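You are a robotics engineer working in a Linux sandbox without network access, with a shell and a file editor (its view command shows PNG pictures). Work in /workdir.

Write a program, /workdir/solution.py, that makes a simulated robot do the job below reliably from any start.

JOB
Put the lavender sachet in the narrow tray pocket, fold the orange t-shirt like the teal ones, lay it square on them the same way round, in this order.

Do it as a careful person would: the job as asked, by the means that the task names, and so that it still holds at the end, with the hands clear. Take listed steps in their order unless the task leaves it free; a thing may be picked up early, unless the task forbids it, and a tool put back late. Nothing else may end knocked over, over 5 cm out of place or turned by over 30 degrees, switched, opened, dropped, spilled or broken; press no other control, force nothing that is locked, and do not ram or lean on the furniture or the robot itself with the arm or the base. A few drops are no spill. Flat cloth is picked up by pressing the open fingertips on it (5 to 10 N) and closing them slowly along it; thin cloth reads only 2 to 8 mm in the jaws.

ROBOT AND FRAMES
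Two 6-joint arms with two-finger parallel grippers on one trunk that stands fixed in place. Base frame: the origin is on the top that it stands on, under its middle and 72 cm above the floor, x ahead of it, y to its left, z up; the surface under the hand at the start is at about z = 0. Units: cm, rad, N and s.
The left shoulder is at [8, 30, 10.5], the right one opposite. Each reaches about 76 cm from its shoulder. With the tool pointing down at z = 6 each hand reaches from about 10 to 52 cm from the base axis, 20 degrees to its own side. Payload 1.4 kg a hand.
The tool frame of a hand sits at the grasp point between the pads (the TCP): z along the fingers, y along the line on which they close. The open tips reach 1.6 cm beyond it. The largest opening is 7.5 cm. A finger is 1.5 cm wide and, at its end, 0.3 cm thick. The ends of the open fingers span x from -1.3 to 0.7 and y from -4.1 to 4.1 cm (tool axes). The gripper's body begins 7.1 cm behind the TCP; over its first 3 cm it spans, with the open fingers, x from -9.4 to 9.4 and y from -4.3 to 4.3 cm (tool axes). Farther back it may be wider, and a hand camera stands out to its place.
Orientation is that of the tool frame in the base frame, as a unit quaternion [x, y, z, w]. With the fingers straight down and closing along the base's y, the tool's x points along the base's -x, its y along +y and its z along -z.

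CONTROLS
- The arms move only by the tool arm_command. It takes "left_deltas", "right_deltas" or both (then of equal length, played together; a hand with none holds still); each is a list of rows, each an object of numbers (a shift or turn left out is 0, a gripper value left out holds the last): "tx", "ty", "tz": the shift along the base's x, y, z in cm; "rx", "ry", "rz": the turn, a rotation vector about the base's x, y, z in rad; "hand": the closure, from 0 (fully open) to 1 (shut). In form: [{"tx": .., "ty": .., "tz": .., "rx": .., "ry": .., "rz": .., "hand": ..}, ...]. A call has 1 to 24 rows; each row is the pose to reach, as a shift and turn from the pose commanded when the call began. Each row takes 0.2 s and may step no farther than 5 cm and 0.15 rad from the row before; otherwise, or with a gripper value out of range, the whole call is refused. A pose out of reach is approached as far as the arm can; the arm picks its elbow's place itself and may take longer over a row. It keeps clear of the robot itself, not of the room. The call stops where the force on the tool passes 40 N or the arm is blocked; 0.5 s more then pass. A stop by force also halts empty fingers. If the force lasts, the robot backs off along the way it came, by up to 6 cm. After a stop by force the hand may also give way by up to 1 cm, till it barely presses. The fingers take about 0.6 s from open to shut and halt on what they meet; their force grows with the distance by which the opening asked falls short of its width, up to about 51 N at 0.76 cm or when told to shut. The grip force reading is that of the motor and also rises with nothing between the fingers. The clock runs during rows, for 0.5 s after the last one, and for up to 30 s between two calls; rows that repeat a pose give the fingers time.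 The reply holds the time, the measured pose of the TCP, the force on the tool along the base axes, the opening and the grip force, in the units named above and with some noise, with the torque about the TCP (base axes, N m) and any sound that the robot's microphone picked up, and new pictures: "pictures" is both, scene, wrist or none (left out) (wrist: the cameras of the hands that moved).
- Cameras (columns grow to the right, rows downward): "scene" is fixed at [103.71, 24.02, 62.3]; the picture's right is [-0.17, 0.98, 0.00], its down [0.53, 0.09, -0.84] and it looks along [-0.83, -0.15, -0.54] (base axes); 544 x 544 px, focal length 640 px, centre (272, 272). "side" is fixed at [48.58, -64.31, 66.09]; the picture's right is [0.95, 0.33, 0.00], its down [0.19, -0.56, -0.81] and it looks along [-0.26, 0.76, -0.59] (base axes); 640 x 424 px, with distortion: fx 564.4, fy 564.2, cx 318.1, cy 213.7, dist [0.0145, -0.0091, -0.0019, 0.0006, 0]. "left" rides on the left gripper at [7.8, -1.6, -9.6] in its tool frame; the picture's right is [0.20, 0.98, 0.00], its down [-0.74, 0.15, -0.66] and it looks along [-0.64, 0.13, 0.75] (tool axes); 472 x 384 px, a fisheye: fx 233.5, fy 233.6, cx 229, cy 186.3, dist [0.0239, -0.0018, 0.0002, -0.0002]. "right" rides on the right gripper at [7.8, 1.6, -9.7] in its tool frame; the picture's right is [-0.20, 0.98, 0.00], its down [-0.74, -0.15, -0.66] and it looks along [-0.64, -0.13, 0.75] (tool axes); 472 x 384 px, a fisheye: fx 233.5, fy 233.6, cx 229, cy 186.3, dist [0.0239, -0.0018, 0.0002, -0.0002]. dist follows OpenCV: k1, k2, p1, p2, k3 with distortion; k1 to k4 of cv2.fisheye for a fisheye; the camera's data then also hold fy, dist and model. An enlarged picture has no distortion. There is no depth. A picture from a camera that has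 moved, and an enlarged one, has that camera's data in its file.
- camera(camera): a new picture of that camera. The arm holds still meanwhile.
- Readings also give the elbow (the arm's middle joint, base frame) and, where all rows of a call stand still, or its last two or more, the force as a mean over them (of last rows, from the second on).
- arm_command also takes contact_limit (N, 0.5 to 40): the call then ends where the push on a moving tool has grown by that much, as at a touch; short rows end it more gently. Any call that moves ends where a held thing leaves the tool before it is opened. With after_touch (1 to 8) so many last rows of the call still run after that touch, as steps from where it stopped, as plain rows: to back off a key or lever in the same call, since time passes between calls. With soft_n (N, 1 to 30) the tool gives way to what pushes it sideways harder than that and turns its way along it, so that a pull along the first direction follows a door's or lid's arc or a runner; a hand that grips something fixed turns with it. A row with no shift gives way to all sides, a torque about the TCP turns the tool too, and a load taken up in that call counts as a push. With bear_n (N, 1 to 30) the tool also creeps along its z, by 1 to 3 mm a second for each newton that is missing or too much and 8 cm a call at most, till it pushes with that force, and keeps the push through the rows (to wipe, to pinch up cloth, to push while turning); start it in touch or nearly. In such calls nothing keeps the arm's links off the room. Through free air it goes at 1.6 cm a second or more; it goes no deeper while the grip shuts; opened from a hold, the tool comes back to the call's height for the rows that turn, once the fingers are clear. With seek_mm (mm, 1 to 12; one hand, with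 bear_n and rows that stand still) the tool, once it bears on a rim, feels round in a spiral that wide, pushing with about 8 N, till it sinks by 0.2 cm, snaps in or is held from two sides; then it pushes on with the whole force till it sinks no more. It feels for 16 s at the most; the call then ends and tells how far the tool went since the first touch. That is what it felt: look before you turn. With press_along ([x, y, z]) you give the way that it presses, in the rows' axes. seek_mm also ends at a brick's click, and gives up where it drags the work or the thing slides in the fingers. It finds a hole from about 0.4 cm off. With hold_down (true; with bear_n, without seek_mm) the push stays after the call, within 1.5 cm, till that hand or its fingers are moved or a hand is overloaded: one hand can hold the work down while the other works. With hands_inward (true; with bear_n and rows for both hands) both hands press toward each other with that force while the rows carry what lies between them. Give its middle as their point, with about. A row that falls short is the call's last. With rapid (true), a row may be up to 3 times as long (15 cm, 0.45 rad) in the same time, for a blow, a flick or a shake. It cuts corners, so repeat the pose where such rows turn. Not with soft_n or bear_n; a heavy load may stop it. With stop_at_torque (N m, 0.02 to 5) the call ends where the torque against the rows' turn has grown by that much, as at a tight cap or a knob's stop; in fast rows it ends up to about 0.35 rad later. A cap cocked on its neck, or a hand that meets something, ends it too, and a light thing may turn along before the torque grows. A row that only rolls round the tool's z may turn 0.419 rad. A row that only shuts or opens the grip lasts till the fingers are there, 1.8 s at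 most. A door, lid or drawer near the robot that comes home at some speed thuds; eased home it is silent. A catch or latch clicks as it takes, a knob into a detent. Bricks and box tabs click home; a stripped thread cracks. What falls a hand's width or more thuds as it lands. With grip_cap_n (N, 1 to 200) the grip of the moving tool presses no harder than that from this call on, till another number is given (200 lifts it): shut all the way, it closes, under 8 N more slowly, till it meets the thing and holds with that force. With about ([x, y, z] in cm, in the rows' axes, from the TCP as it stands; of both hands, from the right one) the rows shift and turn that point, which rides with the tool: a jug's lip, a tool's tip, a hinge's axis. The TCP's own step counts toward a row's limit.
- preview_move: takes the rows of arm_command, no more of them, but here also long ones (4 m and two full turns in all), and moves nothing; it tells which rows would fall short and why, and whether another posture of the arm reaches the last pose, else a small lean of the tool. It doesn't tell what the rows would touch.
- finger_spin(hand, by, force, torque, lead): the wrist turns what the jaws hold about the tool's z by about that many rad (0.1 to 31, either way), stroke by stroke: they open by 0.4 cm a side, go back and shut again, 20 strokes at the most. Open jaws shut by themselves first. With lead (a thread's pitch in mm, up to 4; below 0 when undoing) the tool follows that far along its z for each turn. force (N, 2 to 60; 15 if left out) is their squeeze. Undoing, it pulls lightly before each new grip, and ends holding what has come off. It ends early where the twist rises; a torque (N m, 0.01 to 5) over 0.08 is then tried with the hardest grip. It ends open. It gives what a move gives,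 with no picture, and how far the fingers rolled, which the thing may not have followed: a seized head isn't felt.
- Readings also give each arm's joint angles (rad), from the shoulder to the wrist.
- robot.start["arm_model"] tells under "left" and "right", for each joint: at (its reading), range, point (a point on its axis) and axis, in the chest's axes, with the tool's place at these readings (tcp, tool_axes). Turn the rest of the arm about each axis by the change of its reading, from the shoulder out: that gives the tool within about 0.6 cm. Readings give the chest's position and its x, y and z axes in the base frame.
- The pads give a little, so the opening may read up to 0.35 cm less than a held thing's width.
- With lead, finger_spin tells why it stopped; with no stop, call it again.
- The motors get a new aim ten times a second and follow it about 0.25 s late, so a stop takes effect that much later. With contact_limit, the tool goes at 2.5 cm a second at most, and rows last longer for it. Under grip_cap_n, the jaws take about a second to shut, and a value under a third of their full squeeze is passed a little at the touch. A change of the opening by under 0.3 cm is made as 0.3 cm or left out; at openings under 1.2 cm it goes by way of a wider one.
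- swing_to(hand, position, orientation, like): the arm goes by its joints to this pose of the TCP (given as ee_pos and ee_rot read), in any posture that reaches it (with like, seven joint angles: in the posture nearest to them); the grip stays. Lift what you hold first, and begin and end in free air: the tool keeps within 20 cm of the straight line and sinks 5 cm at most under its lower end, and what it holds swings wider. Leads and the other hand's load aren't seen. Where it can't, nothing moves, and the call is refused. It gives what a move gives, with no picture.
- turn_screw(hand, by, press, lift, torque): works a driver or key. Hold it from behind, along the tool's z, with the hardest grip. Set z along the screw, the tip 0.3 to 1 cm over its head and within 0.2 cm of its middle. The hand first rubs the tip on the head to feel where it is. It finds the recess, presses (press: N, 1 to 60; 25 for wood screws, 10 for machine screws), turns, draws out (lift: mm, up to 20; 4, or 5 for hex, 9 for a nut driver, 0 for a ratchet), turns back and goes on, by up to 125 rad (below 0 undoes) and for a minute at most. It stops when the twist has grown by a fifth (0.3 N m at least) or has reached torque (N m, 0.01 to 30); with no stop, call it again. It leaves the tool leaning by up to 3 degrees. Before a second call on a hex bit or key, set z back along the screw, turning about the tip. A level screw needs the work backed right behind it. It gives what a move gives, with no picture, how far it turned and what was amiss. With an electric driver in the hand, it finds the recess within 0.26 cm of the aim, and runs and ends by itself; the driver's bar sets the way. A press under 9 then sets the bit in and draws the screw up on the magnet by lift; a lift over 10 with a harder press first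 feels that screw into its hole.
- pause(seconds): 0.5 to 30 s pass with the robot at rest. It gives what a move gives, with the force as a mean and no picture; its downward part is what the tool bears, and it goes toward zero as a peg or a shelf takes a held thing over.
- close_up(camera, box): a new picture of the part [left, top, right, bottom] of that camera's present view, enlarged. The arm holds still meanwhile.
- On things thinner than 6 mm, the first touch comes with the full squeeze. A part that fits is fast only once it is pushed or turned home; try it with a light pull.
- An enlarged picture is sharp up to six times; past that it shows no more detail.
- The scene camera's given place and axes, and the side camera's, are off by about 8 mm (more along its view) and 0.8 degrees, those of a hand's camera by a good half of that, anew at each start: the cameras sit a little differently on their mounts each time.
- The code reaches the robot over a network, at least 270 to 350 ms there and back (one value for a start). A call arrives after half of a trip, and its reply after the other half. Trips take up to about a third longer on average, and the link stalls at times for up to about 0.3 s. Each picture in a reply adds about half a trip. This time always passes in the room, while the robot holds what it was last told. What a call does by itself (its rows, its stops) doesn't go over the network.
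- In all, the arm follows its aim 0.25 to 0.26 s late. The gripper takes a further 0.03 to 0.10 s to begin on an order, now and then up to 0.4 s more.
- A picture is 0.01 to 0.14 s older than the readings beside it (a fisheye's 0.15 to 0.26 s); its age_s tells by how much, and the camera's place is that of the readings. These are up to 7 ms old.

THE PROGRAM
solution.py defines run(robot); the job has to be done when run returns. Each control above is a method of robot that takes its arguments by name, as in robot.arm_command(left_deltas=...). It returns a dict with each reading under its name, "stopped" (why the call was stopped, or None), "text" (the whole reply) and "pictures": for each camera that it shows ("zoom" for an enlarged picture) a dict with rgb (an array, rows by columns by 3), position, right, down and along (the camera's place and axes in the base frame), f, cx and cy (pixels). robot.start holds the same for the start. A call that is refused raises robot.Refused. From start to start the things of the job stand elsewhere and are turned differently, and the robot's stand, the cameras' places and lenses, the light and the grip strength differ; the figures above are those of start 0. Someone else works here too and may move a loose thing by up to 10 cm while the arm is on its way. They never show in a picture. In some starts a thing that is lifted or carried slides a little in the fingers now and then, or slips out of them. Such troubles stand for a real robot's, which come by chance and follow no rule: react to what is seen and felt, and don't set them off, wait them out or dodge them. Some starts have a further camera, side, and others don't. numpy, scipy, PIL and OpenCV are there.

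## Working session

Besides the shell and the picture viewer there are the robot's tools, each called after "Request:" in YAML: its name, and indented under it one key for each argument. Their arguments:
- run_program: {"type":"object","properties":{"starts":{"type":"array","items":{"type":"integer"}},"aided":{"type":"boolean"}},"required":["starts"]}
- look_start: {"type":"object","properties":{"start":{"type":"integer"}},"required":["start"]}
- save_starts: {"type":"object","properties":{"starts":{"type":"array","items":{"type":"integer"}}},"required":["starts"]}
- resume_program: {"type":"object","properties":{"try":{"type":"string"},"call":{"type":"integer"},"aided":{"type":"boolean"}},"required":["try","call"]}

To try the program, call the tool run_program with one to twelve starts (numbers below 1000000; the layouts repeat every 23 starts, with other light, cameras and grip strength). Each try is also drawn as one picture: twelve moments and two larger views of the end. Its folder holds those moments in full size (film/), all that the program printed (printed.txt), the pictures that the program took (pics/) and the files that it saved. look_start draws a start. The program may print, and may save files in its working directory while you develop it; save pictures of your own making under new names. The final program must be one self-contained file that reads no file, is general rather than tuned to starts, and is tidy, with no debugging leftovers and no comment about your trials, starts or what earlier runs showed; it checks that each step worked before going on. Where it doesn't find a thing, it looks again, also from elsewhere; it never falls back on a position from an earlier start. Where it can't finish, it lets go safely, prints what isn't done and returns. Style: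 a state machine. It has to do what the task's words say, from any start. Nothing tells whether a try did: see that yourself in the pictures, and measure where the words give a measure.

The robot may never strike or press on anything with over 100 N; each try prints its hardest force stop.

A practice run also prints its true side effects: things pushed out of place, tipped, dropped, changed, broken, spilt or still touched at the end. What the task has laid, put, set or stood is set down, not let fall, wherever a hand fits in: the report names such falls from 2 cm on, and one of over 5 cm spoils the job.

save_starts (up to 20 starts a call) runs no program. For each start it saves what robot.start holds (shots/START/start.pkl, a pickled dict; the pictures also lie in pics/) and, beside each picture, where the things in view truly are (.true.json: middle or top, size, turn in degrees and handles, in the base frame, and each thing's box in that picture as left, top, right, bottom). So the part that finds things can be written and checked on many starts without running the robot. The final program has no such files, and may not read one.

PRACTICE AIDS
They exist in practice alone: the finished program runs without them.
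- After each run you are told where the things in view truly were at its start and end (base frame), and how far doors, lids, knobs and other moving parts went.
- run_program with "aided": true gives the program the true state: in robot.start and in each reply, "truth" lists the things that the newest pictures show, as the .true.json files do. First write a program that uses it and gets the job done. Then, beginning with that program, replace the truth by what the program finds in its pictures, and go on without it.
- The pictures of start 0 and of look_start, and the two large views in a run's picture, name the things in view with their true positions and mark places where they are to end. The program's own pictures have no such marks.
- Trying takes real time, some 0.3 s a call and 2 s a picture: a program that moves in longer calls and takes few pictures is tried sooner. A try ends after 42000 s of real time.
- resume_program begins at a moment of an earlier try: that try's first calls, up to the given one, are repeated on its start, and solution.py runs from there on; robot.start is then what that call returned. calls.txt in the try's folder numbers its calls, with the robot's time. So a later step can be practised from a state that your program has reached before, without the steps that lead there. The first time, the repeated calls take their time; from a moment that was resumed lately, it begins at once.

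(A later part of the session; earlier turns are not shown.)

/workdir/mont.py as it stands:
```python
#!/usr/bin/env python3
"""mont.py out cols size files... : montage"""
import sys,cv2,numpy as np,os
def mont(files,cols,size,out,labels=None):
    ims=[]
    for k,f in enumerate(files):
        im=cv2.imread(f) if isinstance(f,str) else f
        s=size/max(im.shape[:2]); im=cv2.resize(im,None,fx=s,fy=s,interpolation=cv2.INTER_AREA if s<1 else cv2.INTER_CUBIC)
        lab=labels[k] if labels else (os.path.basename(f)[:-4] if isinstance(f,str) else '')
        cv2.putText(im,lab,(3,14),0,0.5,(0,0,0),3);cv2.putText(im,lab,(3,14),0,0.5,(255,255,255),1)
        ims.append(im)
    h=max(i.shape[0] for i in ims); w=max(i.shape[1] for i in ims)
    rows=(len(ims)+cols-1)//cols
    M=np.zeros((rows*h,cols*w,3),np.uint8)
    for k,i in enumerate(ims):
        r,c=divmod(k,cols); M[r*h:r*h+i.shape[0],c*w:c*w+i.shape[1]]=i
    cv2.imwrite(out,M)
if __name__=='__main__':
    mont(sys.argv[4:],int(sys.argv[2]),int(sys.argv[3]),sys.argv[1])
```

```bash
cd /workdir; for d in runs/008* runs/009*; do echo $d $(grep wall $d/log.txt); done; grep -v probe runs/009_start7/log.txt | cut -c1-330; grep probe runs/008_start0/log.txt | cut -c1-250
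```

```text
runs/008_start0 wall 1798443505.7364216 wall 1798443674.9206455
runs/008_start15 wall 1798443506.7555428 wall 1798443635.6305885
runs/008_start8 wall 1798443505.5267923 wall 1798443627.369185
runs/009_start11 wall 1798443724.4617352 wall 1798443861.8416572
runs/009_start21 wall 1798443726.5336983 wall 1798443872.1290476
runs/009_start7 wall 1798443725.3688185 wall 1798443866.9739833
wall 1798443725.3688185
[1.4 real 3] l cmd[30. 30. 22.] at[30.38, 29.96, 22.06] Fz0.1 w0.0 r cmd[ 36. -30.  20.] at[36.2, -29.82, 19.75] Fz3.2 w0.0 
[5.0 real 9] l cmd[24.  -1.6  1.2] at[24.34, -1.63, 1.79] Fz1.7 w0.0 
[7.4 real 4] l cmd[24.  -1.6 12. ] at[24.21, -1.41, 11.26] Fz-3.1 w0.0 
[10.4 real 8] l cmd[40.  -2.6  1.2] at[39.97, -2.73, 1.72] Fz-1.1 w0.0 
[12.9 real 4] l cmd[40.  -2.6 12. ] at[39.91, -2.66, 10.81] Fz-4.4 w0.0 
[15.9 real 8] r cmd[52.  -9.6  1.2] at[52.34, -9.51, 4.12] Fz1.3 w0.01 ['stops so far: 1, the hardest at 40 N', 'stopped in row 11 (right hand): the force on the tool passed its limit at 40 N (the readings are from after the stop); the commanded pose is now the measured one']
[18.3 real 3] r cmd[52.  -9.6 18. ] at[52.48, -9.68, 18.6] Fz-4.5 w0.0 ['stops so far: 1, the hardest at 40 N']
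[21.3 real 9] r cmd[ 51.  -25.6   1.2] at[51.24, -25.5, 2.21] Fz-1.2 w0.0 ['stops so far: 1, the hardest at 40 N']
[23.9 real 4] r cmd[ 51.  -25.6  18. ] at[51.99, -25.39, 17.49] Fz-3.3 w0.0 ['stops so far: 1, the hardest at 40 N']
[26.0 real 4] r cmd[ 28. -35.  25.] at[28.79, -34.89, 25.71] Fz4.8 w0.0 ['stops so far: 1, the hardest at 40 N']
[28.8 real 8] l cmd[48.4  1.8 10. ] at[47.87, 1.6, 9.18] Fz-0.4 w7.5 ['stops so far: 1, the hardest at 40 N']
[30.9 real 7] l cmd[48.4  1.8  2.4] at[48.1, 1.69, 2.12] Fz-0.5 w7.5 ['stops so far: 1, the hardest at 40 N']
[34.7 real 12] l cmd[48.4  1.8  2.4] at[48.35, 1.52, 1.97] Fz0.4 w4.08 ['stops so far: 1, the hardest at 40 N']
[38.4 real 12] l cmd[47.5 20.7  5.6] at[47.17, 20.39, 4.16] Fz-0.9 w4.08 ['stops so far: 1, the hardest at 40 N']
[41.3 real 8] l cmd[47.5 20.7  2.9] at[47.33, 20.49, 2.83] Fz5.4 w4.04 ['stops so far: 1, the hardest at 40 N']
[46.5 real 17] l cmd[28.  8. 22.] at[28.08, 7.84, 20.36] Fz1.8 w4.94 ['stops so far: 1, the hardest at 40 N']
wall 1798443866.9739833
probe 7 0 -1.57 111111111111111111111111 left hand would fall short: row 20, 21, 22, 23, 24 (row 20: the arm would meet the robot's body; short by 0.5 cm and 0.0 rad; no clear posture reaches the last pose from here)
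probe 7 0 -1.0 111111111111111111111111 left hand would fall short: row 21, 22, 23, 24 (row 21: the arm would meet the robot's body; short by 0.7 cm and 0.0 rad; no clear posture reaches the last pose from here)
probe 7 0 -0.6 111111111111111111111111 left hand would fall short: row 17, 18, 19, 20, 21, 22, 23, 24 (row 17: the arm would meet the robot's body; short by 0.4 cm and 0.0 rad; no clear posture reaches the last pose from here; it does with the tool 
probe 7 0 0 111111111111111111111111 left hand would fall short: row 15, 16, 17, 18, 19, 20, 21, 22, 23, 24 (row 15: the arm would meet the robot's body; short by 0.7 cm and 0.0 rad; no clear posture reaches the last pose from here; it does with the 
probe 7 0 0.6 111111111111111111111111 left hand would fall short: row 24 (row 24: the arm would meet the robot's body; short by 0.6 cm and 0.0 rad; no clear posture reaches the last pose from here; it does with the tool turned by [-0.262, 0.052, 0.0
probe 7 0 1.0 111111111111111111111111 left hand would fall short: row 21, 22, 23, 24 (row 21: the arm would meet the robot's body; short by 0.7 cm and 0.0 rad; no clear posture reaches the last pose from here)
probe 7 0 1.57 111111111111111111111111 left hand would fall short: row 20, 21, 22, 23, 24 (row 20: the arm would meet the robot's body; short by 0.7 cm and 0.0 rad; no clear posture reaches the last pose from here)
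probe 7 -0.25 -1.57 111111111111111111111111 left hand would fall short: row 22, 23, 24 (row 22: the arm would meet the robot's body; short by 0.4 cm and 0.0 rad; no clear posture reaches the last pose from here)
probe 7 -0.25 -1.0 111111111111111111111111 left hand would fall short: row 23, 24 (row 23: the arm would meet the robot's body; short by 0.5 cm and 0.0 rad; no clear posture reaches the last pose from here; it does with the tool turned by [0.419, 0.
probe 7 -0.25 -0.6 111111111111111111111111 every row is in reach
probe 7 -0.25 0 111111111111111111111111 left hand would fall short: row 21, 22, 23, 24 (row 21: the arm would meet the robot's body; short by 0.6 cm and 0.0 rad; no clear posture reaches the last pose from here; it does with the tool turned by [0.17
probe 7 -0.25 0.6 111111111111111111111111 every row is in reach
probe 7 -0.25 1.0 111111111111111111111111 left hand would fall short: row 23, 24 (row 23: the arm would meet the robot's body; short by 0.5 cm and 0.0 rad; no clear posture reaches the last pose from here)
probe 7 -0.25 1.57 111111111111111111111111 left hand would fall short: row 22, 23, 24 (row 22: the arm would meet the robot's body; short by 0.4 cm and 0.0 rad; no clear posture reaches the last pose from here)
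probe 7 -0.5 -1.57 000000000111111111000000 left hand would fall short: row 24 (row 24: the arm would meet the robot's body; short by 0.6 cm and 0.0 rad; no clear posture reaches the last pose from here)
probe 7 -0.5 -1.0 001111111111111111111111 left hand would fall short: row 24 (row 24: the arm would meet the robot's body; short by 0.5 cm and 0.0 rad; no clear posture reaches the last pose from here; it does with the tool turned by [-0.454, 0.105,
probe 7 -0.5 -0.6 111111111111111111111111 every row is in reach
probe 7 -0.5 0 111111111111111111111111 left hand would fall short: row 24 (row 24: the arm would meet the robot's body; short by 0.5 cm and 0.0 rad; no clear posture reaches the last pose from here; it does with the tool turned by [0.0, 0.262, 0.0] 
probe 7 -0.5 0.6 111111111111111111111111 every row is in reach
probe 7 -0.5 1.0 001111111111111111111111 left hand would fall short: row 24 (row 24: the arm would meet the robot's body; short by 0.5 cm and 0.0 rad; no clear posture reaches the last pose from here; it does with the tool turned by [0.454, 0.105, -
probe 7 -0.5 1.57 000000000111111111000000 left hand would fall short: row 24 (row 24: the arm would meet the robot's body; short by 0.8 cm and 0.0 rad; no clear posture reaches the last pose from here)
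probe 10 0 -1.57 111111111111111111111110 left hand would fall short: row 22, 23, 24 (row 22: the arm would meet the robot's body; short by 0.5 cm and 0.0 rad; no clear posture reaches the last pose from here)
probe 10 0 -1.0 111111111111111111111111 left hand would fall short: row 23, 24 (row 23: the arm would meet the robot's body; short by 0.8 cm and 0.0 rad; no clear posture reaches the last pose from here)
probe 10 0 -0.6 111111111111111111111111 left hand would fall short: row 24 (row 24: the arm would meet the robot's body; short by 0.4 cm and 0.0 rad; no clear posture reaches the last pose from here; it does with the tool turned by [-0.506, -0.105, 
probe 10 0 0 111111111111111111111111 left hand would fall short: row 21, 22, 23, 24 (row 21: the arm would meet the robot's body; short by 0.5 cm and 0.0 rad; no clear posture reaches the last pose from here; it does with the tool turned by [0.192, 
probe 10 0 0.6 111111111111111111111111 left hand would fall short: row 24 (row 24: the arm would meet the robot's body; short by 0.4 cm and 0.0 rad; no clear posture reaches the last pose from here; it does with the tool turned by [0.209, 0.14, 0.0]
probe 10 0 1.0 111111111111111111111111 left hand would fall short: row 22, 23, 24 (row 22: the arm would meet the robot's body; short by 0.4 cm and 0.0 rad; no clear posture reaches the last pose from here)
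probe 10 0 1.57 111111111111111111111110 left hand would fall short: row 22, 23, 24 (row 22: the arm would meet the robot's body; short by 0.6 cm and 0.0 rad; no clear posture reaches the last pose from here)
probe 10 -0.25 -1.57 111111111111110000000000 left hand would fall short: row 22, 23, 24 (row 22: the arm would meet the robot's body; short by 0.3 cm and 0.0 rad; no clear posture reaches the last pose from here)
probe 10 -0.25 -1.0 111111111111111111111100 left hand would fall short: row 23, 24 (row 23: the arm would meet the robot's body; short by 0.8 cm and 0.0 rad; no clear posture reaches the last pose from here)
probe 10 -0.25 -0.6 111111111111111111111111 left hand would fall short: row 24 (row 24: the arm would meet the robot's body; short by 0.5 cm and 0.0 rad; no clear posture reaches the last pose from here; it does with the tool turned by [-0.506, -0.1
probe 10 -0.25 0 111111111111111111111111 every row is in reach
probe 10 -0.25 0.6 111111111111111111111111 left hand would fall short: row 24 (row 24: the arm would meet the robot's body; short by 0.4 cm and 0.0 rad; no clear posture reaches the last pose from here; it does with the tool turned by [0.209, 0.14, 
probe 10 -0.25 1.0 111111111111111111111100 left hand would fall short: row 23, 24 (row 23: the arm would meet the robot's body; short by 0.8 cm and 0.0 rad; no clear posture reaches the last pose from here)
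probe 10 -0.25 1.57 111111111111110000000000 left hand would fall short: row 22, 23, 24 (row 22: the arm would meet the robot's body; short by 0.4 cm and 0.0 rad; no clear posture reaches the last pose from here)
probe 10 -0.5 -1.57 000000000000000000000000 left hand would fall short: row 1, 2, 3, 4, 5, 6, 7, 8, 9, 10, 11, 12, 13, 14, 15, 16, 17, 18, 19, 20, 21, 22, 23, 24 (row 1: joint 4 at its end (1 is at the shoulder); short by 3.8 cm and 0.646 rad; no cl
probe 10 -0.5 -1.0 000000000000000000000000 left hand would fall short: row 1, 2, 3, 4, 5, 6, 7, 8, 9, 10, 11, 12, 13, 14, 15, 16, 17, 18, 19, 20, 21, 22, 23, 24 (row 1: joint 4 at its end (1 is at the shoulder); short by 3.6 cm and 0.419 rad; no cle
probe 10 -0.5 -0.6 000000000000000000000000 left hand would fall short: row 1, 2, 3, 4, 5, 6, 7, 8, 9, 24 (row 1: joint 4 at its end (1 is at the shoulder); short by 3.1 cm and 0.262 rad; no clear posture reaches the last pose from here; it does with
probe 10 -0.5 0 000000000000000000000000 left hand would fall short: row 1, 2, 3, 4, 5, 6 (row 1: joint 4 at its end (1 is at the shoulder); short by 3.5 cm and 0.175 rad; another posture of the arm reaches the last pose)
probe 10 -0.5 0.6 000000000000000000000000 left hand would fall short: row 1, 2, 3, 4, 5, 6, 7, 8, 9, 24 (row 1: joint 4 at its end (1 is at the shoulder); short by 3.1 cm and 0.262 rad; no clear posture reaches the last pose from here; it does with 
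probe 10 -0.5 1.0 000000000000000000000000 left hand would fall short: row 1, 2, 3, 4, 5, 6, 7, 8, 9, 10, 11, 12, 13, 14, 15, 16, 17, 18, 19, 20, 21, 22, 23, 24 (row 1: joint 4 at its end (1 is at the shoulder); short by 3.6 cm and 0.419 rad; no clea
probe 10 -0.5 1.57 000000000000000000000000 left hand would fall short: row 1, 2, 3, 4, 5, 6, 7, 8, 9, 10, 11, 12, 13, 14, 15, 16, 17, 18, 19, 20, 21, 22, 23, 24 (row 1: joint 4 at its end (1 is at the shoulder); short by 3.8 cm and 0.646 rad; no cle
```

```bash
cd /workdir && ls runs/009_start7/pics | tr '\n' ' '; python3 mont.py /tmp/m.png 4 450 runs/009_start7/pics/*_scene.png; python3 mont.py /tmp/m2.png 4 450 $(for d in runs/006_start*; do ls $d/pics/*scene.png | tail -1; done)
```

```text
000_left.json 000_left.png 000_right.json 000_right.png 000_scene.json 000_scene.png 000_side.json 000_side.png 002_left.json 002_left.png 002_scene.json 002_scene.png 003_zoom.json 003_zoom.png 005_left.json 005_left.png 005_scene.json 005_scene.png 006_zoom.json 006_zoom.png 008_right.json 008_right.png 008_scene.json 008_scene.png 009_zoom.json 009_zoom.png 011_right.json 011_right.png 011_scene.json 011_scene.png 012_zoom.json 012_zoom.png 015_scene.json 015_scene.png 016_left.json 016_left.png 016_scene.json 016_scene.png 017_left.json 017_left.png 017_scene.json 017_scene.png 018_left.json 018_left.png 018_scene.json 018_scene.png 019_zoom.json 019_zoom.png 020_left.json 020_left.png 020_scene.json 020_scene.png 021_zoom.json 021_zoom.png 022_left.json 022_left.png 022_scene.json 022_scene.png 023_zoom.json 023_zoom.png 024_left.json 024_left.png 024_scene.json 024_scene.png 025_zoom.json 025_zoom.png 
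```

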